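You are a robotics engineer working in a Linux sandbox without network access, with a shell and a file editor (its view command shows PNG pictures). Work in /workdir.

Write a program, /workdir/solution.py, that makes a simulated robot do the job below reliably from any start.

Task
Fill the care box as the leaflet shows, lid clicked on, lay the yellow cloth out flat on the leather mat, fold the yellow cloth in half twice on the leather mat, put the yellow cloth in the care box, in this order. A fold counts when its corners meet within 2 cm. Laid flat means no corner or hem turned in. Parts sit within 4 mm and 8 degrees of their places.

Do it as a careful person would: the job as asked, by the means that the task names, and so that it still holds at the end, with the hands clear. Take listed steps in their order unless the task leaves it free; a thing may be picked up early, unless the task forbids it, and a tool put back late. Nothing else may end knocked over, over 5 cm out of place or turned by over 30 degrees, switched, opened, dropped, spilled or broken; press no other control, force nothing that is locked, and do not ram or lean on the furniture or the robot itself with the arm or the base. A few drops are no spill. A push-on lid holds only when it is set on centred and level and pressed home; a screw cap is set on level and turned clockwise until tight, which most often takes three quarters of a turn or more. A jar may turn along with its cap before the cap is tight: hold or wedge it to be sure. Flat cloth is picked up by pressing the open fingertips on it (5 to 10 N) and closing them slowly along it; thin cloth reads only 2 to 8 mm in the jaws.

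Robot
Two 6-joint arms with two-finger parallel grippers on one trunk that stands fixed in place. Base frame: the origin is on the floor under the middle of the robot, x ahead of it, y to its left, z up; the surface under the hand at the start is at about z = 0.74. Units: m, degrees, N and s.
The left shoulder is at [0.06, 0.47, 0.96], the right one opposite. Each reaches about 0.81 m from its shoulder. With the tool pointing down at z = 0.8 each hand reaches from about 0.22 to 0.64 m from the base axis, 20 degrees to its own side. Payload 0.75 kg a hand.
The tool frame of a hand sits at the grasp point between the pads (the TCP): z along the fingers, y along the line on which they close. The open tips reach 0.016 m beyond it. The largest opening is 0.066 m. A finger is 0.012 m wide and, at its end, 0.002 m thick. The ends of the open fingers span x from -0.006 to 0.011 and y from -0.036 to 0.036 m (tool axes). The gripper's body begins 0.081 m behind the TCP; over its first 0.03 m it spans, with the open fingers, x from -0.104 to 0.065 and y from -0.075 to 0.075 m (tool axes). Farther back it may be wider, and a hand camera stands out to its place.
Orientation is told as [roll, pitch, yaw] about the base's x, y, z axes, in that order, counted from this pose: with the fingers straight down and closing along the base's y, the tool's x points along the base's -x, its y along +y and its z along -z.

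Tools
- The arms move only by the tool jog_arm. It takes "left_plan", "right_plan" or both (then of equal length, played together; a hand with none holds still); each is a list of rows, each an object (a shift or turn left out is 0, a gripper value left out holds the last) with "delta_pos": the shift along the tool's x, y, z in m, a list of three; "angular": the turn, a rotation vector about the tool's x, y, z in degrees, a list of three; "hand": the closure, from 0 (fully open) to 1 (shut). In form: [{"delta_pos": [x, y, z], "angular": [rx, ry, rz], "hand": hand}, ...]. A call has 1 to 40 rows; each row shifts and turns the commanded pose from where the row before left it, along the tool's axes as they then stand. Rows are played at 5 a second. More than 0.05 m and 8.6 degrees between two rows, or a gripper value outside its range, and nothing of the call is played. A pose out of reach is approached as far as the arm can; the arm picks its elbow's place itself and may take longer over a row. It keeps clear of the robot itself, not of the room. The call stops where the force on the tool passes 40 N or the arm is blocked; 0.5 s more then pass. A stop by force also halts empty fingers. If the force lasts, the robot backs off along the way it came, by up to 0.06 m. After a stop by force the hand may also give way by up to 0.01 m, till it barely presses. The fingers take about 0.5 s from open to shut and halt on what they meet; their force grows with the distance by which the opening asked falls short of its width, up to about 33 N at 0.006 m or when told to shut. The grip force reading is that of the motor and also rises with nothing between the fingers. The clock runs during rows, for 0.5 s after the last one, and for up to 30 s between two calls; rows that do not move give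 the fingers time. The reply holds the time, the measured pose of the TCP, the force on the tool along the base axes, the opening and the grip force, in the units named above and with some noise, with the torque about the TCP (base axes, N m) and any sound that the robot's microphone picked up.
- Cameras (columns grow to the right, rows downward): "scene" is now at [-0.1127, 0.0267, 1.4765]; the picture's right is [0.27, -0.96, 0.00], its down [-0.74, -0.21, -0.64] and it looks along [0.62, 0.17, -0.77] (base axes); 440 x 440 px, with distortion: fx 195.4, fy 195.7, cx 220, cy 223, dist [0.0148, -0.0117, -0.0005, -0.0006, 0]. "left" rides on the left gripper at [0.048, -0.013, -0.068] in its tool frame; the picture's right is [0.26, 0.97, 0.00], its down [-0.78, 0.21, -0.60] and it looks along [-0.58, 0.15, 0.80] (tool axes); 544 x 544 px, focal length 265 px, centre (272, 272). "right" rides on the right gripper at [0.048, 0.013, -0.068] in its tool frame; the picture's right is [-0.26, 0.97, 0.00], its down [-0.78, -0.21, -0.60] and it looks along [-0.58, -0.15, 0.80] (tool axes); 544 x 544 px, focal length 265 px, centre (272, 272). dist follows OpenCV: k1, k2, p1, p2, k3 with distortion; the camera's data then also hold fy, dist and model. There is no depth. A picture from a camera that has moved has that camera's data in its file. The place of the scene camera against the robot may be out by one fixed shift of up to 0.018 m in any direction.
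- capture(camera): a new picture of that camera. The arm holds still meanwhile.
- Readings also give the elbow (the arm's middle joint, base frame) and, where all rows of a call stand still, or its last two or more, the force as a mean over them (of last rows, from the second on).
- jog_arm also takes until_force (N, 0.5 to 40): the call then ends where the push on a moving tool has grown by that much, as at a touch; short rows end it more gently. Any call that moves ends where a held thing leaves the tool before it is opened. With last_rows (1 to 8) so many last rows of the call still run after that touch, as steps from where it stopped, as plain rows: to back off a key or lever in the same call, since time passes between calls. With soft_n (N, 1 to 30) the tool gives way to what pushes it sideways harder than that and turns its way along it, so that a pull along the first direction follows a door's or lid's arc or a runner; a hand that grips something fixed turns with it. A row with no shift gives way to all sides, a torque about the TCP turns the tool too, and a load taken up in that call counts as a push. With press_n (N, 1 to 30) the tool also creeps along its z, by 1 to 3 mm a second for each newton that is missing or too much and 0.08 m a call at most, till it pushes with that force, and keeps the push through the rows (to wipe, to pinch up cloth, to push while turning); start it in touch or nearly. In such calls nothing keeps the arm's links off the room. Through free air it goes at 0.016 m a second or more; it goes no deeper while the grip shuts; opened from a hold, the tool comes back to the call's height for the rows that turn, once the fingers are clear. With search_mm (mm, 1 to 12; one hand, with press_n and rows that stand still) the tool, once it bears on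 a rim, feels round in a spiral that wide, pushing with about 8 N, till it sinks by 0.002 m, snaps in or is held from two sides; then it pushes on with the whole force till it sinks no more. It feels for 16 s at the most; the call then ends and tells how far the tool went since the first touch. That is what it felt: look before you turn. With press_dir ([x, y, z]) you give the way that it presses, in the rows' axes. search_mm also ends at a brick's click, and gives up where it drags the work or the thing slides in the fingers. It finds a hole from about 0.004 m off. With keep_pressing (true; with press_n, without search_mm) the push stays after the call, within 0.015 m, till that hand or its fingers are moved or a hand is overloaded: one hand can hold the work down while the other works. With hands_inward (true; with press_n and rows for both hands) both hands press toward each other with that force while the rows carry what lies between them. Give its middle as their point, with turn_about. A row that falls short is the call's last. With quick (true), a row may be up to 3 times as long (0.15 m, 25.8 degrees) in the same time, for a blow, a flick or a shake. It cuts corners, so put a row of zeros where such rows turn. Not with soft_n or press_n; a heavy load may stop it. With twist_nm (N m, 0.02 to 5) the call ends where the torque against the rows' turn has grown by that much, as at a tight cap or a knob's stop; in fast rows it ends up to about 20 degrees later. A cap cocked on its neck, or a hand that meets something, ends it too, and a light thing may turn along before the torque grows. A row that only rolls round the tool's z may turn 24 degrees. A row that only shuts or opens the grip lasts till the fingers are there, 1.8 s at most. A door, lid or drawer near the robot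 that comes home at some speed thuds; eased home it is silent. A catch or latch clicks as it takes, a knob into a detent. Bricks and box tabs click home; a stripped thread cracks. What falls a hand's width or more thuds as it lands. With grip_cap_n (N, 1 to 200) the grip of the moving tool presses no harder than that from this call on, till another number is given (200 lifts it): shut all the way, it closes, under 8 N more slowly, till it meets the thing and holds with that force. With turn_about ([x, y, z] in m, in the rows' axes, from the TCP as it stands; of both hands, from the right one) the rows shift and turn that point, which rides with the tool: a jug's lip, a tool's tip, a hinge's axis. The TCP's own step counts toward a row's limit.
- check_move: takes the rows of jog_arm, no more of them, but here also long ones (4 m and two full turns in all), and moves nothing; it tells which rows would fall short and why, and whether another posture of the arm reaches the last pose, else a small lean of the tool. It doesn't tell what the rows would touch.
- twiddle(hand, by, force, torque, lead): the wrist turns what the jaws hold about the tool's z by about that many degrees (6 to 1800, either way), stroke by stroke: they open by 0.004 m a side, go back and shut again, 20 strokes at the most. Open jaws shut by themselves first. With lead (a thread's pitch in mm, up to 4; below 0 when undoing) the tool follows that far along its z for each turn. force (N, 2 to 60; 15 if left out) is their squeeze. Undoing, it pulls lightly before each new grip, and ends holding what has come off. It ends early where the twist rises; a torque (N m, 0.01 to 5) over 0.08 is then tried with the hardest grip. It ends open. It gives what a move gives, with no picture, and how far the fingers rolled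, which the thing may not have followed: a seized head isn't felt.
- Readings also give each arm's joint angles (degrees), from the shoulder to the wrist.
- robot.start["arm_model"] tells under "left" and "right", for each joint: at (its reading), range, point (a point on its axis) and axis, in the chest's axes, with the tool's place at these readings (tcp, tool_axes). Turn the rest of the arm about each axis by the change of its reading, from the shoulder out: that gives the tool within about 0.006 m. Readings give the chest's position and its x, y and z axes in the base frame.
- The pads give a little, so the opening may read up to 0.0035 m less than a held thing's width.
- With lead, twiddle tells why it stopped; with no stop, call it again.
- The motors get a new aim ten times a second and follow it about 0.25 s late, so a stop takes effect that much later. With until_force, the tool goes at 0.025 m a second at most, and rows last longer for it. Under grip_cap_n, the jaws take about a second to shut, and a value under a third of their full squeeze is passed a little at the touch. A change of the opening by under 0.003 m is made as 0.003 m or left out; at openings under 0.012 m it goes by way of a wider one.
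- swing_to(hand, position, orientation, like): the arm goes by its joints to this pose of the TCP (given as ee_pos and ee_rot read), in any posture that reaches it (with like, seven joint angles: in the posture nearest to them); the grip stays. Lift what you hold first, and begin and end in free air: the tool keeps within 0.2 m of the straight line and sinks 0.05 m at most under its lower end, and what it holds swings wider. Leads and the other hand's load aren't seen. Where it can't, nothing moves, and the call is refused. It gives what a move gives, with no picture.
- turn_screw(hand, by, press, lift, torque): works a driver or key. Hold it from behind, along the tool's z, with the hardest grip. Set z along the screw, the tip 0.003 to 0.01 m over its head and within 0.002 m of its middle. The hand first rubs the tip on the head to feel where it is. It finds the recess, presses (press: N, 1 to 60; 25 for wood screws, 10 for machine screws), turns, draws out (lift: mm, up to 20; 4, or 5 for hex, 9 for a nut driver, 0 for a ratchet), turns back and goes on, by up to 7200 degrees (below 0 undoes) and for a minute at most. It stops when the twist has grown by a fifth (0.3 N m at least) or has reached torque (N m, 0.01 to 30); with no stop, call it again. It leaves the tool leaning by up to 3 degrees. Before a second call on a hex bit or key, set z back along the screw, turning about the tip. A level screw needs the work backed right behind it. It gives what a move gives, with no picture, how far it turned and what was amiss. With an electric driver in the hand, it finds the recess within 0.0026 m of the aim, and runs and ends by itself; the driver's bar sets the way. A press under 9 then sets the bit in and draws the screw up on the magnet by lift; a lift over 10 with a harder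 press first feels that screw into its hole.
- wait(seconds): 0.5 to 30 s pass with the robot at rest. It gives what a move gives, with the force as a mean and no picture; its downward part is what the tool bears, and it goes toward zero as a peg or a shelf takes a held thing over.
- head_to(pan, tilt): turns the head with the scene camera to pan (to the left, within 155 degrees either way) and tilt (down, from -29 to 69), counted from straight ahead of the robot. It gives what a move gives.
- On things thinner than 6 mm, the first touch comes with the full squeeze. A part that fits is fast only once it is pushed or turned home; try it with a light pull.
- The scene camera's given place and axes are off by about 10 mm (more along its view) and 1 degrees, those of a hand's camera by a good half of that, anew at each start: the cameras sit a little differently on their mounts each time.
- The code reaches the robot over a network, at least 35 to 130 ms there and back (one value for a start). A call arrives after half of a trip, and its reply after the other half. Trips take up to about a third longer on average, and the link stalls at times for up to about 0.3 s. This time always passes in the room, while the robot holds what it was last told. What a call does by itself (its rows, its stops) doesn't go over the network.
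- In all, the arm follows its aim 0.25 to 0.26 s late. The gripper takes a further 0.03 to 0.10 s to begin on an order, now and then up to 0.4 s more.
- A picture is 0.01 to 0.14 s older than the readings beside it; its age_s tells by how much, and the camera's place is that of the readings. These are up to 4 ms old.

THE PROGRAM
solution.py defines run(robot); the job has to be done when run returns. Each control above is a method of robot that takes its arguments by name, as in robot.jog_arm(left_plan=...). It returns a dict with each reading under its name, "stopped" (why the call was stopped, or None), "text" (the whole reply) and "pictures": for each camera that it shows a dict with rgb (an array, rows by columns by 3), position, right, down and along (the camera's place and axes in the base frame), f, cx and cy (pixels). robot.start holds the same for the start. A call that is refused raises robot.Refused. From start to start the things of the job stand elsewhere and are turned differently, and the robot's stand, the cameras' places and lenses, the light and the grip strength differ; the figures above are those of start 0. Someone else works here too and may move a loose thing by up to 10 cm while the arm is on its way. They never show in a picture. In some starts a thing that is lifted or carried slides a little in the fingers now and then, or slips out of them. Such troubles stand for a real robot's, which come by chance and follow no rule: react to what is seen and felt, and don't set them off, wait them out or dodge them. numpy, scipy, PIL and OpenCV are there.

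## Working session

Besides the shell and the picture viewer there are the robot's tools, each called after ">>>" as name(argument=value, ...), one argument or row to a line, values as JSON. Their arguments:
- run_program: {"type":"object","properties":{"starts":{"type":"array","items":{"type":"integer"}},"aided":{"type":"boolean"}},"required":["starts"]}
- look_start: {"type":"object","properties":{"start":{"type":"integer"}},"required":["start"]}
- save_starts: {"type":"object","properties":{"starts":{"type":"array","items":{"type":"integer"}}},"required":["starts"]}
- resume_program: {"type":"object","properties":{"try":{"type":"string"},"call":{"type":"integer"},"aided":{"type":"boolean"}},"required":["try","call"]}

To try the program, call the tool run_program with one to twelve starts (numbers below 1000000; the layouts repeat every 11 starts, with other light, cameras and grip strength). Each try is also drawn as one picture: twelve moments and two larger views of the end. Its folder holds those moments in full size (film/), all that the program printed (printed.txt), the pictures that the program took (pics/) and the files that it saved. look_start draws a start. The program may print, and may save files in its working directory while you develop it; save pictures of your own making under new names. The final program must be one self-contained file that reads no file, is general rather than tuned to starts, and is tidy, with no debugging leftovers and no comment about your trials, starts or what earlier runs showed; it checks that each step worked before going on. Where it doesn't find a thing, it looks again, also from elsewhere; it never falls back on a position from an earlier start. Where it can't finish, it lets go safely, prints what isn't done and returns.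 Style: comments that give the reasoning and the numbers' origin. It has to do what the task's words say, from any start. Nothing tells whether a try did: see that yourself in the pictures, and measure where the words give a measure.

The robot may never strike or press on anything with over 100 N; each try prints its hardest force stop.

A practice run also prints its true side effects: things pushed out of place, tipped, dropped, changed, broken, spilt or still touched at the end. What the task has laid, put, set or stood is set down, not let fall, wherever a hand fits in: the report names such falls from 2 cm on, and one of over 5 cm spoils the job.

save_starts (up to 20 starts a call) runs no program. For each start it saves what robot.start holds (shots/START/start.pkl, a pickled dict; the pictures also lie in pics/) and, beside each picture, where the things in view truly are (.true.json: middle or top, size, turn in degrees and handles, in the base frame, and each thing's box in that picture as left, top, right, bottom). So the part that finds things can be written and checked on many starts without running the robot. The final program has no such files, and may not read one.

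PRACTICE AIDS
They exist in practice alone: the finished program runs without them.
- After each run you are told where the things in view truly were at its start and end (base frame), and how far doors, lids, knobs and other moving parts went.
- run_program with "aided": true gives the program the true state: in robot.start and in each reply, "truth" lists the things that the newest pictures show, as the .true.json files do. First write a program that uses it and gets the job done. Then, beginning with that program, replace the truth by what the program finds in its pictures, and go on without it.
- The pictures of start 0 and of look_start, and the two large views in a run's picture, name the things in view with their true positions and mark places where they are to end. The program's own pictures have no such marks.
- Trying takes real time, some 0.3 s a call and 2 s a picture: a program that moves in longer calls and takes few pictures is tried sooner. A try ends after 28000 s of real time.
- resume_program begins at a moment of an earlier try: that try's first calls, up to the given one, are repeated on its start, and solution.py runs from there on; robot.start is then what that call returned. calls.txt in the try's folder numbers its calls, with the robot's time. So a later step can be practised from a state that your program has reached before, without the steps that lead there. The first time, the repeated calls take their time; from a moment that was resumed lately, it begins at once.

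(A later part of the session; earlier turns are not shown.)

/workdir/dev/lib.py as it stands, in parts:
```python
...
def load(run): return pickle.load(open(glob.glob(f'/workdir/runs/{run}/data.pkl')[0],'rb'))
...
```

View /workdir/dev/m.png

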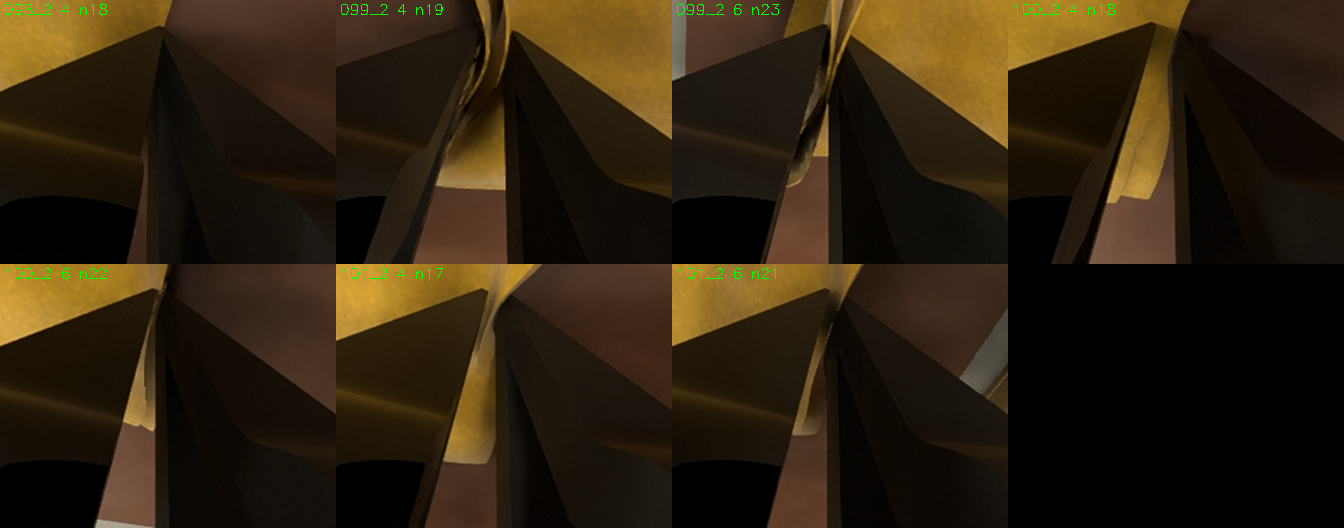

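```bash
cd /workdir; cat src/h_kit.py
```

```text
# ----------------------------------------------------------------------------
# Filling the box
# ----------------------------------------------------------------------------
# The lowest spots of a leaning hand, in tool axes: its camera, its body's edge, its fingers' backs.
HAND_SPOTS = np.array([[0.07, y, -0.055] for y in (-0.025, 0, 0.025)]
                      + [[0.065, y, -0.081] for y in steps(0.075, 0.03)]
                      + [[0.004, side * (0.036 + 0.4 * s), TIP - s] for side in (1, -1) for s in (0, 0.02, 0.04)])
HAND_BODY = np.array([[x, y, -0.081] for x in (-0.104, 0.065) for y in (-0.075, 0.075)])
BENCH_BEYOND_MAT = 0.442     # the top of a higher bench begins 0.455 left of the mat's middle
CLUTTER_TOP = 0.057      # above the table: the heap of cloth and the candle arm


def grip_pose(part, place, axes):
    """The pose in which the fingers cross the part's middle, their lower corners clear of the table."""
    tilt = np.radians(attitude_parts(axes)[1])
    hold = min(part.hold, part.height - 0.001 - 0.005 * np.sin(tilt))
    return at_tips(place[:3] - hold * UP + unit(at_height(axes[:, 2], 0)) * hold / 2 * np.tan(tilt), axes)


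class Clutter:
    """Where tall things stand, by a scene picture."""

    def __init__(self, view):
        self.view, self.area = view, TABLE_AREA
        tall = view.mask("dark") + view.mask("brush") + view.mask("cloth")
        self.tall = np.float32(view.flatten(tall, self.area, TABLE_Z + 0.02) > 0.5)
        self.tall[:int(0.04 / self.area.cell)] = 0           # the dark floor before the table

    def lift_over(self, points, part, place):
        """How far the points have to rise to clear all but the part itself."""
        local = (points - place[:3]) @ about_z(place[3])
        own = np.hypot(np.maximum(abs(local[:, 0]) - (part.length or 0) / 2, 0), local[:, 1]) < part.width / 2 + 0.025
        under = (self.area.look_up(self.tall, points) > 0.3) & ~own
        return np.max(TABLE_Z + CLUTTER_TOP - points[under, 2], initial=0.0)


class Kit:
    """Clears the mat of the box, and puts the tin, its lid and the brush into it."""

    def __init__(self, body, eyes):
        self.body, self.eyes = body, eyes
        self.clutter = self.stand = None
        self.last_seen = {}

    # -- the box ---------------------------------------------------------------
    def place_box(self):
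        """Slides the box to the mat's left side, recesses away from the robot, all in the left arm's reach."""
        body, eyes = self.body, self.eyes
        goal = np.array([0.45, eyes.mat[1] + MAT_SIZE[1] / 2 + BOX_SIZE[0] / 2 + 0.017, 0, -90])
        for _ in range(6):
            box = eyes.find_box()
            gap = np.r_[goal[:2] - box[:2], 0, wrap(goal[3] - box[3])]
            if norm(gap[:2]) < 0.015 and abs(gap[3]) < 5:
                return
            way = self.box_drag(box, gap)
            body.travel("left", *raised(way[0], 0.035), opening=0.03)
            body.settle("left")
            if not body.lower("left", way[0], above=0.015) and 0.003 < body.shut("left", 200) < 0.009:
                body.move("left", *(raised(pose, 0.002) for pose in way[1:]), step=0.015)
                body.settle("left")
            body.back_off("left")
        raise Trouble("the box could not be moved off the mat")

    def box_drag(self, box, gap):
        """Poses of a hand that holds one of the tray's walls, for as much of the way as it reaches."""
        arm, bench = self.body.arms["left"], self.eyes.mat[1] + BENCH_BEYOND_MAT
        walls = [([side * 0.105, 0], 90) for side in (1, -1)] + [([0, -0.142], 0)]
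        beyond = max(placed(box, BOX_EDGES[0])[:, 1].max() + 0.003 - bench, 0.03)      # the box passes under that top
        for share in (1.0, 0.5, 0.25):
            ways = []
            for (wall, across), flip, bow in itertools.product(walls, (0, 180), (0, 0.04, 0.08)):
                way, left_most = [], []
                for t in np.linspace(0, share, 13):
                    # It turns before it is quite there, and if need be on a bow away from the side bench.
                    now = box[:4] + gap * [t, t * t if gap[1] > 0 else t, 0, min(1.25 * t, 1)]
                    now[1] -= bow * np.sin(np.pi * t)
                    pos, axes = at_tips(placed(now, [*wall, -0.012]), attitude(now[3] + across + flip))
                    way.append((pos, axes))
                    left_most += [*(pos + HAND_BODY @ axes.T)[:, 1], placed(now, BOX_EDGES[0])[:, 1].max() - beyond]
                rolls = np.array([arm.inverse(*pose)[5] for pose in way])
                if all(arm.reaches(*pose) for pose in way) and abs(np.diff(rolls)).max() < 90 and max(left_most) < bench:
                    ways.append((abs(rolls).max() + 100 * (across == 0) + 2000 * bow, way))
            if ways:
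                return min(ways, key=lambda way: way[0])[1]
        raise Trouble("the box is out of reach")

    # -- taking a part ---------------------------------------------------------
    def look_round(self):
        """Notes the clutter, and a free spot on the mat where both hands can reach."""
        view = self.eyes.overview()
        self.clutter = Clutter(view)
        edge, z = self.eyes.mat[1] - MAT_SIZE[1] / 2, self.eyes.mat[2]
        spots = [np.array([x, edge + y, z]) for x, y in ((0.41, 0.055), (0.34, 0.09), (0.41, 0.12), (0.34, 0.16))]
        free = [sample(view.mask("mat"), view.project(np.r_[circle(spot, 0.04, z, 12)[0], circle(spot, 0.02, z, 6)[0]]))
                .mean() > 0.85 for spot in spots]
        self.stand = spots[np.argmax(free)]
        return view

    def stand_pose(self, hand, part, tilt):
        out = self.body.arms[hand].outward(self.stand)
        return grip_pose(part, self.stand + part.height * UP, attitude(out, tilt, out))

    def best_grip(self, part, place):
        """The left hand upright if it reaches.  Else a hand leans, about its closing line only."""
        options, arm = [], self.body.arms["left"]
        yaws = place[3] + np.array([0, 180]) if part.length else arm.outward(place) + steps(60, 20)
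        for yaw in yaws:
            pose = grip_pose(part, place, attitude(yaw))
            if arm.reaches(*pose) and arm.reaches(*raised(pose, 0.05)):
                # A fallen brush is taken with its bristles to the hand's left, as stand_up() needs.
                wrong = part is FALLEN_BRUSH and yaw != place[3]
                options.append((0.05 * abs(wrap(yaw - arm.outward(place))) + 30 * wrong - 60, "left", pose))
        for (hand, arm), off in itertools.product(self.body.arms.items(), range(-60, 61, 5)):
            toward = arm.outward(place) + off
            skew = abs(wrap(toward - place[3], 180)) if part.length else 0     # the fingers turn it as they shut
            for tilt in range(2, part.steepest + 1 if skew <= 50 else 0):
                pose = grip_pose(part, place, attitude(toward, tilt, toward))
                if arm.reaches(*pose) and arm.reaches(*self.stand_pose(hand, part, tilt)):
                    options.append((tilt + 0.1 * abs(off) + 0.35 * skew, hand, pose))
                    break
        if not options:
            raise Miss(f"the {part.name} is out of reach")
        return min(options, key=lambda o: o[0] + 1500 * self.clutter.lift_over(
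            o[2][0] + HAND_SPOTS @ o[2][1].T, part, place))[1:]

    def hover(self, part, place):
        """Looks at the part from right above its grip.  Returns its form and place, the hand and its pose."""
        body, form, hand = self.body, part, None
        for _ in range(4):
            before, (hand, pose) = hand, self.best_grip(form, place)
            if before not in (None, hand):
                body.park(before)
            body.travel(hand, *raised(pose, form.hold + 0.04), opening=MAX_OPEN)
            found = self.eyes.identify(part, self.eyes.shoot(hand), place)
            if found is None:
                break
            form, place = found
            new_hand, new_pose = self.best_grip(form, place)
            if new_hand == hand and norm(new_pose[0] - pose[0]) < 0.015 and norm(rot_vec(new_pose[1] @ pose[1].T)) < 0.4:
                return form, place, hand, new_pose
        body.park()
        return None

    def find(self, part):
        """Tries where the part was last seen, then the scene picture, then the hand cameras' wider views."""
        def places():
            if part.name in self.last_seen:
                yield self.last_seen.pop(part.name)
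            yield from self.eyes.candidates(part, [self.look_round()], 2)
            yield from self.eyes.candidates(part, self.eyes.wide_views() + [self.look_round()], 4)
        for place in places():
            try:
                found = self.hover(part, place)
            except Miss:
                continue
            if found:
                return found
        raise Miss(f"the {part.name} was not found within reach")

    def holds(self, hand, part):
        # The pads give, so the opening reads up to 0.0035 less than the width.
        return -0.0035 < self.body.width(hand) - part.width < 0.001 and self.body.state[hand + "_finger_force"] > 8

    def take(self, hand, part, pose):
        body = self.body
        body.move(hand, raised(pose, part.hold + 0.012), step=0.02)
        body.settle(hand)
        if body.lower(hand, pose):
            raise Miss(f"the fingers came down on the {part.name}")
        body.settle(hand, within=0.001, tries=2)
        body.shut(hand, 20 if part is LID else 200)
        if not self.holds(hand, part):
            raise Miss(f"the {part.name} was not gripped")

    def carry(self, hand, part, *way, step=0.025):
        if self.body.move(hand, *way, step=step) or not self.holds(hand, part):
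            raise Miss(f"the {part.name} slipped")

    def set_down(self, hand, part, pose, yaw):
        body = self.body
        self.carry(hand, part, raised(pose, 0.005), step=0.015)
        body.settle(hand, within=0.002)
        body.move(hand, raised(pose, -0.001))
        body.back_off(hand)
        self.last_seen[part.name] = np.array([*(self.stand + part.height * UP), yaw, 0, 0])
        if hand == "right":
            body.park(hand)

    def bring_near(self, hand, part, place):
        """Carries a part to the free spot, no higher than the things on the way ask for."""
        start = self.body.aim[hand]
        goal = self.stand_pose(hand, part, attitude_parts(start[1])[1])
        arm, routes = self.body.arms[hand], []
        rim = circle((0, 0), max(part.width, part.length or 0) / 2 + 0.005, 0, 12)[0]
        for bow in (0, 0.04, -0.04, 0.08):
            middle = (start[0] + goal[0]) / 2
            out = arm.outward(middle)           # from here on the hand leans in the arm's plane
            middle = middle + bow * heading(out), attitude(out, attitude_parts(start[1])[1], out)
            poses = self.body.line(hand, start, middle, 0.02) + self.body.line(hand, middle, goal, 0.02)
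            spots = [np.r_[pos + HAND_SPOTS @ axes.T, at_height(pos, TABLE_Z) + rim] for pos, axes in poses]
            lift = max(self.clutter.lift_over(np.concatenate(spots), part, place), 0.011,
                       max(self.eyes.ground(pos) for pos, _ in poses) - TABLE_Z + 0.009)
            if bow == 0 or arm.reaches(*middle):
                routes.append((lift + 0.05 * abs(bow), [raised(pose, lift) for pose in (start, middle, goal)]))
        self.carry(hand, part, *min(routes, key=lambda route: route[0])[1])
        self.set_down(hand, part, goal, attitude_parts(goal[1])[0])

    def stand_up(self, place, pose):
        """Rights a fallen brush: each hand rolls 45 degrees, and the right one takes its back from the left."""
        body, yaw = self.body, attitude_parts(pose[1])[0]
        if abs(wrap(yaw - place[3])) > 90:      # the wrist cannot turn to it yet
            self.take("left", FALLEN_BRUSH, pose)
            return self.bring_near("left", FALLEN_BRUSH, place)
        self.take("left", FALLEN_BRUSH, (pose[0] + 0.025 * heading(yaw), pose[1]))
        top, rolled = self.stand + 0.05 * UP, attitude(0, 45, -90)
        lying = rolled @ FINGERS_DOWN           # the fallen brush's axes, as held
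        held = at_tips(top + lying @ [0.025, 0, -FALLEN_BRUSH.hold], rolled)
        self.carry("left", FALLEN_BRUSH, raised(body.aim["left"], 0.03), raised(held, 0.01), held)
        body.settle("left")
        back = top + lying @ [-0.025, -FALLEN_BRUSH.width / 2, -FALLEN_BRUSH.height / 2]
        standing, leant = attitude(0, 45, 90) @ FINGERS_DOWN, attitude(0, 25, 0)
        meet = at_tips(back + standing @ [0, 0, -BRUSH.hold], standing @ leant)
        away = meet[0] + 0.05 * standing[:, 2], meet[1]
        body.travel("right", *away, opening=0.05)
        body.settle("right")
        body.move("right", meet, step=0.012)
        body.settle("right")
        body.shut("right", 200)
        if not self.holds("right", BRUSH):
            body.set_opening(["right"], 0.05)
            body.move("right", away, step=0.015)
            body.park("right")
            self.set_down("left", FALLEN_BRUSH, grip_pose(FALLEN_BRUSH, self.stand + [0.025, 0, 0.024], attitude(0)), 0)
            raise Miss("the brush was not handed over")
        body.set_opening(["left"], 0.055)
        body.shift("left", 0.06 * lying[:, 2], step=0.015)
        body.park("left")
        out = body.arms["right"].outward(self.stand)
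        goal = grip_pose(BRUSH, self.stand + BRUSH.height * UP - 0.025 * heading(out), attitude(out, 25, out))
        self.carry("right", BRUSH, raised(goal, 0.02))
        return self.set_down("right", BRUSH, goal, out)

    def fetch(self, part):
        """Ends with the part upright in the left hand."""
        for _ in range(5):
            form, place, hand, pose = self.find(part)
            upright = attitude_parts(pose[1])[1] < 1
            if upright and form is FALLEN_BRUSH:
                self.stand_up(place, pose)
                continue
            if upright and part.length:         # a little off its middle, both ends are in the picture
                pose = pose[0] + 0.006 * pose[1][:, 0], pose[1]
            self.take(hand, form, pose)
            if upright:
                return
            self.bring_near(hand, form, place)
        raise Miss(f"the {part.name} could not be brought within reach")

    # -- putting a part in -----------------------------------------------------
    def seat(self, part):
        """Where the middle of the part's top belongs.  The lid's top is 0.002 thick."""
        height = TIN.height + 0.002 if part is LID else part.height
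        return placed(self.eyes.box, [*(SLOT if part.length else POCKET), height - BOX_HEIGHT + BOX_FLOOR + 0.001])

    def line_up(self, part, yaw):
        """Sees the held part and the box in one picture.  Returns the pose that seats it, or None."""
        body, eyes = self.body, self.eyes
        view = eyes.shoot("left")
        box = eyes.fit_box(view, eyes.box)
        held, share = part.measure_held(view, [0.002 if part.length else -0.004, 0, part.hold - TIP, 0, 0, 0])
        note("   held", (1000 * held[:3]).round(1), held[3:].round(), round(share, 2), box is None or ((box - eyes.box)[:4] * [1e3, 1e3, 1e3, 1]).round(1))
        if share < 0.45 or abs(held[5]) > 12 or (box is None and not part.length):
            return None
        if not part.length:                     # the brush hides its slot, but has room to spare in it
            eyes.box = box
        axes = attitude(yaw) @ FINGERS_DOWN @ frame(held)[1].T @ FINGERS_DOWN
        pose = self.seat(part) - axes @ FINGERS_DOWN @ held[:3], axes
        return pose if pose[0][2] - TIP > eyes.box[2] + 0.0005 else None       # slid up so far, the fingers would bear

    def lower_in(self, part, seated, depth):
        """Lowers a part that is lined up.  Returns whether it went down.

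        The tin and the lid have under a millimetre of play.  Tipped, they dip one
        edge past the rim while still 0.004 off; drawn against the rim they centre
        themselves, and are then set level.
        """
        body, side = self.body, unit(at_height(seated[1][:, 1], 0))      # `side` points to the bench
        low_edge = self.seat(part) + (depth - part.height) * UP - part.width / 2 * side
        start = raised(seated, depth)

        def tipped(angle, aside, sunk):
            turn = rot(np.radians(angle) * np.cross(side, UP))
            return low_edge + turn @ (start[0] - low_edge) + aside * side - sunk * UP, turn @ start[1]

        angle, aside = (0, 0) if part.length else (7, 0.004 if part is TIN else -0.004)
        body.move("left", tipped(angle, aside, -0.003), step=0.004)
        body.settle("left", within=0.001)
        body.move("left", tipped(angle, aside, 0.005), tipped(angle, -0.7 * aside, 0.005),
                  tipped(angle / 2, -0.5 * aside, 0.006), tipped(0, -0.4 * aside, 0.007), tipped(0, 0, 0.009), step=0.002)
        note("   hook", ((body.pose("left")[0] - body.aim["left"][0]) * 1000).round(1))
        if body.pose("left")[0][2] > start[0][2] - 0.004:
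            return False
        body.move("left", raised(seated, -0.003), step=0.003)
        note("   down", ((body.pose("left")[0] - seated[0]) * 1000).round(1))
        return body.pose("left")[0][2] < seated[0][2] + 0.0045

    def put_in(self, part):
        body, eyes = self.body, self.eyes
        self.fetch(part)
        start, depth = body.aim["left"], 0.009 if part is LID else BOX_HEIGHT - BOX_FLOOR
        yaw = eyes.box[3] + (0 if part.length else 90)
        pose = grip_pose(part, self.seat(part), attitude(yaw))
        over = raised(pose, depth + 0.02)
        beside = np.array([over[0][0] - 0.05, eyes.box[1] - BOX_SIZE[0] / 2 - 0.08, over[0][2]]), over[1]
        if start[0][1] < beside[0][1]:          # low over the free mat, where a slip does no harm
            self.carry("left", part, raised(start, 0.011), (at_height(beside[0], start[0][2] + 0.011), over[1]), beside)
        else:
            self.carry("left", part, (at_height(start[0], max(start[0][2], over[0][2])), start[1]))
        body.settle("left", within=0.004)       # the load may hold it down, and it has to clear the box
        self.carry("left", part, over, raised(pose, depth + 0.009))
        for _ in range(3):
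            body.settle("left", within=0.002, tries=2)
            pose = self.line_up(part, yaw)
            if pose is None or not self.holds("left", part):
                break
            if self.lower_in(part, pose, depth):
                body.back_off("left")
                return
            self.carry("left", part, raised(pose, depth + 0.009), step=0.008)
        if self.holds("left", part):            # it sits askew in the fingers, or the box is not where it was
            goal = self.stand_pose("left", part, 0)
            self.carry("left", part, raised(body.aim["left"], 0.025))
            self.carry("left", part, (at_height(goal[0], body.aim["left"][0][2]), goal[1]))
            self.set_down("left", part, goal, attitude_parts(goal[1])[0])
        raise Miss(f"the {part.name} did not go in")

    def is_in(self, part):
        """Looks down on the part's place, from two sides if need be."""
        body, eyes = self.body, self.eyes
        for yaw in (-45, 0):
            if yaw == 0:
                eyes.find_box()
            body.travel("left", *at_tips(self.seat(part) + 0.06 * UP, attitude(eyes.box[3] + 90 + yaw)), opening=MAX_OPEN)
            view = eyes.shoot("left")
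            box = eyes.fit_box(view, eyes.box, least=30)
            if box is not None:
                eyes.box = box
                seat = self.seat(part)
                place, share = part.measure(view, seat, 0.01, (box[3],))
                note("   check", part.name, (1000 * (place[:3] - seat)).round(1), place[3:].round(1), round(share, 2), round(part.looks_right(view, place), 2))
                if share * part.looks_right(view, place) > 0.45 and norm(place[:3] - seat) < 0.0045:
                    return True
        return False

    def press_lid(self):
        """Presses the lid's middle with the shut fingertips."""
        body = self.body
        pose = at_tips(self.seat(LID) - 0.002 * heading(0), attitude(0))     # the hand gives way outwards
        body.travel("left", *raised(pose, 0.025), opening=0.0)
        body.lower("left", raised(pose, 0.004), above=0.006)
        for force in (15, 28):
            if "snap" not in body.heard:
                body.press("left", force, [{}] * 8)
        body.shift("left", 0.06 * UP, step=0.02)
        body.back_off("left")

    def fill(self, part):
        """Puts one part in and checks it; whatever goes wrong, it is looked for and taken afresh."""
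        for _ in range(6):
            try:
                self.place_box()
                self.look_round()
                self.body.heard = ""
                self.put_in(part)
                if part is LID and "snap" not in self.body.heard:
                    self.press_lid()
                if self.is_in(part) and (part is not LID or "snap" in self.body.heard):
                    return
                if "snap" in self.body.heard and part is LID:
                    break                       # taking the lid again would pull the tin out with it
                self.last_seen[part.name] = np.array([*self.seat(part), self.eyes.box[3], 0, 0])
            except Miss as miss:
                print(f"{miss}; trying again")
                self.body.back_off(*HANDS)
        raise Trouble(f"the {part.name} is not in its place")
```

```bash
cd /workdir; python - <<'EOF'
import json,glob
for s in range(11):
    t=json.load(open(glob.glob(f'shots/{s}/pics/*scene.true.json')[0]))
    t=t if isinstance(t,list) else t.get('things',t)
    print(s,[ (o['name'][7:11],[round(1000*v) for v in o['centre'][:2]]) for o in t if o['name'].startswith(('polish','yellow')) and 'centre' in o],[[round(1000*v) for v in c[:2]] for o in t if 'own_corners' in o for c in o['own_corners']])
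EOF
grep -h 'flat\|once\|twice' runs/06[3-9]*/notes.txt runs/08[6]*/notes.txt runs/090*/notes.txt | cut -c1-170 | head -20; cat src/c_vision.py
```

```text
0 [('tin', [567, -36]), ('brus', [638, -175]), ('tin ', [513, -116]), ('clot', [389, -132])] [[358, -22], [364, -124], [490, -228], [319, -151]]
1 [('tin', [517, -23]), ('brus', [651, -134]), ('tin ', [557, -110]), ('clot', [389, -132])] [[358, -22], [364, -124], [490, -229], [319, -151]]
2 [('tin', [476, -88]), ('brus', [615, -75]), ('tin ', [607, -167]), ('clot', [389, -132])] [[358, -22], [364, -124], [490, -229], [319, -151]]
3 [('tin', [661, 179]), ('brus', [559, -66]), ('tin ', [614, -151]), ('clot', [389, -132])] [[358, -22], [364, -124], [490, -228], [319, -151]]
4 [('tin', [465, -44]), ('brus', [680, -155]), ('tin ', [568, -142]), ('clot', [389, -132])] [[358, -22], [364, -124], [490, -229], [319, -151]]
5 [('tin', [521, -56]), ('brus', [608, -87]), ('tin ', [522, -142]), ('clot', [389, -132])] [[358, -22], [364, -124], [490, -228], [319, -151]]
6 [('tin', [576, -20]), ('brus', [676, 196]), ('tin ', [616, -114]), ('clot', [389, -132])] [[358, -22], [364, -124], [490, -229], [319, -151]]
7 [('tin', [493, -46]), ('brus', [628, -75]), ('tin ', [661, 113]), ('clot', [389, -132])] [[358, -22], [364, -124], [490, -229], [319, -151]]
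8 [('tin', [483, -9]), ('brus', [625, 81]), ('tin ', [615, -61]), ('clot', [389, -82])] [[358, 28], [364, -74], [490, -179], [319, -101]]
9 [('tin', [590, -36]), ('brus', [645, -203]), ('tin ', [522, -143]), ('clot', [389, -132])] [[358, -22], [364, -124], [490, -229], [319, -151]]
10 [('tin', [479, -52]), ('brus', [599, -77]), ('tin ', [688, -198]), ('clot', [389, -132])] [[358, -22], [364, -124], [490, -229], [319, -151]]
50 flat 0.958 [281, 288, 289, 284] [412, 396] [99, 107, 101, 105] [438, 185] -2 TRUE 0.96 z750 [279, 286, 291, 292, 397, 415]
78 once 0.491 [137, 298, 145, 287] [327, 324] [95, 105, 97, 101] [412, 186] 0 TRUE 0.51 z756 [8, 8]
78 TRUE once [[476, 336, 743], [466, 43, 744], [467, 35, 743], [473, 329, 743]] 0.51 0.756 [[3, 7], [-1, 8]]
94 twice 0.321 [159, 193, 144, 135] [197, 243] [127, 113, 104, 101] [427, 234] 2 TRUE 0.34 z768 [2, 8, 8, 128, 132, 134]
94 TRUE twice [[476, 326, 744], [474, 327, 746], [536, 208, 743], [473, 319, 743]] 0.34 0.768 [[3, 7], [-62, 119], [2, -1], [-63, 111]]
    s=c.fold_once(s); tr(x,'once'); s=c.fold_twice(s); tr(x,'twice'); c.stow(s); tr(x,'in'); b.park()
6 once 0.491 [137, 298, 145, 288] [326, 324] [96, 107, 97, 100] [412, 186] 0 TRUE 0.51 z756 [8, 8]
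31 twice 0.252 [146, 149, 145, 142] [203, 208] [100, 101, 107, 100] [414, 260] 1 TRUE 0.27 z763 [4, 7, 7, 10, 11, 16]
31 TRUE twice [[477, 337, 745], [478, 327, 747], [481, 321, 746], [475, 330, 743]] 0.27 0.763 [[2, 7], [-3, 6], [-1, 10], [-6, 9]]
6 once 0.491 [137, 298, 145, 288] [326, 324] [95, 107, 97, 100] [412, 186] 0 TRUE 0.51 z756 [8, 8]
34 twice 0.252 [148, 144, 143, 143] [203, 206] [97, 107, 107, 103] [416, 264] 1 TRUE 0.27 z765 [4, 6, 8, 9, 9, 13]
34 TRUE twice [[479, 340, 743], [482, 332, 745], [484, 328, 745], [476, 333, 743]] 0.27 0.765 [[3, 7], [-2, 4], [-3, 8], [-8, 5]]
# ----------------------------------------------------------------------------
# Pictures
# ----------------------------------------------------------------------------
def soft(x):
    """A smooth step from 0 to 1 around x = 0."""
    return 0.5 + 0.5 * np.tanh(0.5 * x)


def sample(image, pixels):
    """Image values at an (n, m, 2) or (n, 2) array of pixel positions; 0 outside."""
    grid = np.clip(pixels, -9, 9999).astype(np.float32)
    if grid.ndim == 2:
        return cv2.remap(image, grid[None], None, cv2.INTER_LINEAR)[0]
    return cv2.remap(image, grid, None, cv2.INTER_LINEAR)


def picture_pose(picture):
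    u, _, vt = np.linalg.svd(np.stack([picture["right"], picture["down"], picture["along"]], 1))
    return np.array(picture["position"], float), u @ vt


class Camera:
    """What is learnt about one camera: its mounting error and its colour cast."""

    def __init__(self, picture, arm=None, tool=None):
        self.arm = arm
        self.error = np.zeros(6)            # turn (rad) and shift; in tool axes for a hand camera
        self.grey = None                    # the bare table's two colour ratios and brightness
        self.fingers = None                 # the pixels that a hand's open fingers hide
        if arm:
            pos, axes = picture_pose(picture)
            self.mount = tool[1].T @ (pos - tool[0]), tool[1].T @ axes

    def in_tool(self):
        return self.mount[0] + self.error[3:], rot(self.error[:3]) @ self.mount[1]


class View:
    """One picture, with its geometry and with soft masks of what its pixels show."""

    def __init__(self, picture, camera):
        self.camera, self.picture = camera, picture
        self.rgb = picture["rgb"].astype(np.float32)
        self.told = picture_pose(picture)
        if camera.arm:                      # the tool's read pose at the moment of the picture
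            axes = self.told[1] @ camera.mount[1].T
            self.told = self.told[0] - axes @ camera.mount[0], axes
        smooth = cv2.GaussianBlur(self.rgb, (0, 0), 0.8)
        logs = np.log(smooth + 4)
        # Colour is judged by log(R/G) and log(G/B), which shade hardly changes.
        self.raw = logs[..., 0] - logs[..., 1], logs[..., 1] - logs[..., 2], smooth.mean(2)
        self.locate()
        self.masks = {}

    def locate(self):
        """Places the camera by the calibration as it now stands."""
        camera = self.camera
        if camera.arm:
            self.tool = camera.arm.true_pose(*self.told)
            pos, axes = camera.in_tool()
            self.pos, self.axes = self.tool[0] + self.tool[1] @ pos, self.tool[1] @ axes
        else:
            self.pos, self.axes = self.told[0] + camera.error[3:], rot(camera.error[:3]) @ self.told[1]

    def pixels(self, local):
        """Pixel positions of points given in the camera's axes."""
        p = self.picture
        depth = np.maximum(local[..., 2], 1e-3)
        x, y = local[..., 0] / depth, local[..., 1] / depth
        if p.get("dist") is not None:
            k1, k2, p1, p2, k3 = p["dist"]
            r2 = np.minimum(x * x + y * y, 3.0)
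            gain = 1 + r2 * (k1 + r2 * (k2 + r2 * k3))
            x, y = (x * gain + 2 * p1 * x * y + p2 * (r2 + 2 * x * x),
                    y * gain + 2 * p2 * x * y + p1 * (r2 + 2 * y * y))
        # The given centre counts from the picture's corner, arrays from a pixel's middle.
        return np.stack([p["f"] * x + p["cx"] - 0.5, p.get("fy", p["f"]) * y + p["cy"] - 0.5], -1)

    def project(self, points):
        return self.pixels((points - self.pos) @ self.axes)

    def inside(self, pixels, margin=3):
        height, width = self.rgb.shape[:2]
        return ((pixels >= margin) & (pixels < np.array([width, height]) - margin)).all(-1)

    def flatten(self, image, area, z):
        """The image as seen from straight above, for things at height z."""
        return sample(image, self.project(area.points(z)))

    def shows(self, area, z):
        """1 where the area is in the picture and not behind the open fingers."""
        hidden = self.camera.fingers
        return self.flatten(np.ones(self.rgb.shape[:2], np.float32) if hidden is None else 1 - hidden, area, z)

    def edge_field(self, area=None, z=None):
        """Cosine and sine of twice the edges' direction, in the picture or on a level plane.

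        Faint edges count as much as strong ones, down to the grain of about 0.01 a pixel.
        """
        logs = np.log(cv2.GaussianBlur(self.rgb, (0, 0), 0.8) + 10)
        if area is None:
            gy, gx = np.gradient(logs, axis=(0, 1))
        else:
            middle = at_height(area.low + area.cell * np.array(area.shape) / 2, z)
            cells = norm(middle - self.pos) / self.picture["f"] / area.cell
            gx, gy = (g * cells for g in np.gradient(self.flatten(logs, area, z), axis=(0, 1)))
        power = (gx * gx + gy * gy).sum(2) + 3 * 0.015 ** 2
        return np.float32((gx * gx - gy * gy).sum(2) / power), np.float32(2 * (gx * gy).sum(2) / power)

    def from_hand(self):
        """The same view in axes that ride with the hand: origin at the TCP, level if the hand is."""
        view, axes = copy.copy(self), self.tool[1] @ FINGERS_DOWN
        view.pos, view.axes = (self.pos - self.tool[0]) @ axes, axes.T @ self.axes
        return view

    def mask(self, name):
        """0 to 1 for each pixel.  The colours are measured against the bare table:

                      log(R/G)  log(G/B)
            mat         0.33      0.18
            box         0.18      0.35
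            cloth       0.22      0.9 and more (0.5 where it shines)
            brush       0.6       0.4
        """
        if name not in self.masks:
            red, yellow = self.raw[0] - self.camera.grey[0], self.raw[1] - self.camera.grey[1]
            light = self.raw[2] / self.camera.grey[2]
            rust = red - 0.5 * yellow
            lit = soft((light - 0.27) / 0.025)
            self.masks[name] = np.float32({
                "dark": lambda: 1 - soft((light - 0.33) / 0.025),
                "light": lambda: np.log(light + 0.05),
                "grey": lambda: soft((0.09 - abs(red)) / 0.02) * soft((0.13 - abs(yellow)) / 0.03)
                * soft((light - 0.42) / 0.03),
                "mat": lambda: lit * soft((rust - 0.12) / 0.025) * soft((red - 0.15) / 0.03),
                "wood": lambda: lit * soft((yellow - 0.19) / 0.03) * soft((0.75 - yellow) / 0.05)
                * soft((0.12 - rust) / 0.025),
                "cloth": lambda: soft((light - 0.17) / 0.02) * soft((yellow - red - 0.26) / 0.06),
                "reddish": lambda: soft((light - 0.1) / 0.02) * soft((rust - 0.1) / 0.025),
                "any": lambda: np.ones_like(light),
                "brush": lambda: soft((light - 0.17) / 0.02) * soft((red - 0.46) / 0.03) * soft((rust - 0.2) / 0.03),
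            }[name]())
        return self.masks[name]

    def across(self, points, tangents, outward):
        """Pixel positions of edge points, the edge's normals there, and which are in view."""
        at = self.project(points)
        along = self.project(points + 0.0005 * tangents) - at
        normals = along[:, ::-1] * [1, -1] / (np.linalg.norm(along, axis=1)[:, None] + 1e-9)
        normals *= np.sign(((self.project(points + 0.0005 * outward) - at) * normals).sum(1))[:, None]
        return at, normals, self.inside(at) & ((points - self.pos) @ self.axes[:, 2] > 0.02)

    def edge_search(self, at, normals, reach, inner, outer, image=None, sign=0):
        """Looks along each normal for the sharpest step from mask `inner` to mask `outer`.

        The step is one of colour, or with `sign` a rise (1) or fall (-1) of `image`.
        Returns where it is, and its strength (0 for none).
        """
        steps = np.arange(-reach - 4, reach + 4.01, 0.5)
        line = at[:, None] + steps[None, :, None] * normals[:, None]
        k = np.arange(8, len(steps) - 8)
        a, b = sample(inner, line), sample(outer, line)
        fits = (a[:, k - 4] + a[:, k - 7]) * (b[:, k + 4] + b[:, k + 7]) / 4
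        values = sample(self.rgb if image is None else image, line)
        rise = values[:, k + 1] - values[:, k - 1]
        rise = sign * rise if sign else np.linalg.norm(rise, axis=2)
        score = np.where(fits > 0.4, fits * rise, 0)
        best, rows = score.argmax(1), np.arange(len(at))
        strength = np.where((best > 0) & (best < len(k) - 1), np.maximum(score[rows, best], 0), 0)
        best = np.clip(best, 1, len(k) - 2)
        before, peak, after = (rise[rows, best + d] for d in (-1, 0, 1))
        between = np.clip(0.5 * (before - after) / np.minimum(before - 2 * peak + after, -1e-6), -1, 1)
        return at + (steps[k][best] + 0.5 * between)[:, None] * normals, strength


class Area:
    """A rectangle of the table as a pixel grid: rows run along x, columns along y."""

    def __init__(self, low, high, cell):
        self.low, self.cell = np.array(low[:2], float), cell
        self.shape = tuple(int(round((high[i] - low[i]) / cell)) + 1 for i in (0, 1))

    @classmethod
    def around(cls, point, radius, cell):
        return cls(np.subtract(point[:2], radius), np.add(point[:2], radius), cell)

    def points(self, z):
        rows, cols = np.indices(self.shape)
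        return np.stack([self.low[0] + rows * self.cell, self.low[1] + cols * self.cell, 0.0 * rows + z], -1)

    def place(self, row, col):
        return self.low + self.cell * np.stack([row, col], -1)

    def look_up(self, image, points):
        return sample(image, ((np.asarray(points)[..., :2] - self.low) / self.cell)[..., ::-1])

    def best_match(self, image, template, radius, yaws):
        """Score, place and yaw at which template(x, y) agrees best with the image."""
        half = int(np.ceil(radius / self.cell))
        x, y = (np.indices((2 * half + 1,) * 2) - half) * self.cell
        best = (-np.inf, None, None)
        for yaw in yaws:
            c, s = heading(yaw)[:2]
            kernel = template(c * x + s * y, c * y - s * x).astype(np.float32)
            score = cv2.filter2D(image, -1, kernel, borderType=cv2.BORDER_CONSTANT)
            row, col = np.unravel_index(score.argmax(), score.shape)
            if score[row, col] > best[0]:
                best = (float(score[row, col]), self.place(row, col), yaw)
        return best


def block_template(length, width, margin):
    """Scores 1 for a filled rectangle with an empty margin."""
    def template(x, y):
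        beyond = np.maximum(abs(x) - length / 2, abs(y) - width / 2)
        filled, rim = beyond <= 0, (beyond > 0.2 * margin) & (beyond <= margin)
        return filled / filled.sum() - 0.7 * rim / rim.sum()
    return template


def rectangle(centre, size, z, spacing):
    """Points on a rectangle's sides, with their outward normals."""
    points, normals = [], []
    for normal in np.array([[1, 0], [-1, 0], [0, 1], [0, -1]]):
        side = abs(normal[::-1])
        half = side @ size / 2 - 0.004
        for s in np.linspace(-half, half, int(2 * half / spacing) + 2):
            points.append([*(np.add(centre, normal * size / 2) + s * side), z])
            normals.append([*normal, 0])
    return np.array(points), np.array(normals, float)


def circle(centre, radius, z, count):
    angles = np.linspace(0, 2 * np.pi, count, endpoint=False)
    normals = np.stack([np.cos(angles), np.sin(angles), 0 * angles], 1)
    return at_height(centre, z) + radius * normals, normals


def solve(values, prior, spread, terms, scale, rounds=4):
    """Robust Gauss-Newton fit.  Each term is (indices of the values it uses, residual function)."""
    values = np.array(values, float)
    for _ in range(rounds):
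        matrix, pull = np.diag(1 / spread ** 2), (prior - values) / spread ** 2
        for used, residual in terms:
            now, slopes = residual(values), []
            for i in used:
                nudged = values.copy()
                nudged[i] += 1e-4 * spread[i]
                slopes.append((residual(nudged) - now) / (1e-4 * spread[i]))
            slopes = np.array(slopes)
            weighted = slopes / (1 + (now / scale) ** 2)
            matrix[np.ix_(used, used)] += weighted @ slopes.T
            pull[used] -= weighted @ now
        values += np.linalg.solve(matrix, pull)
    return values
```

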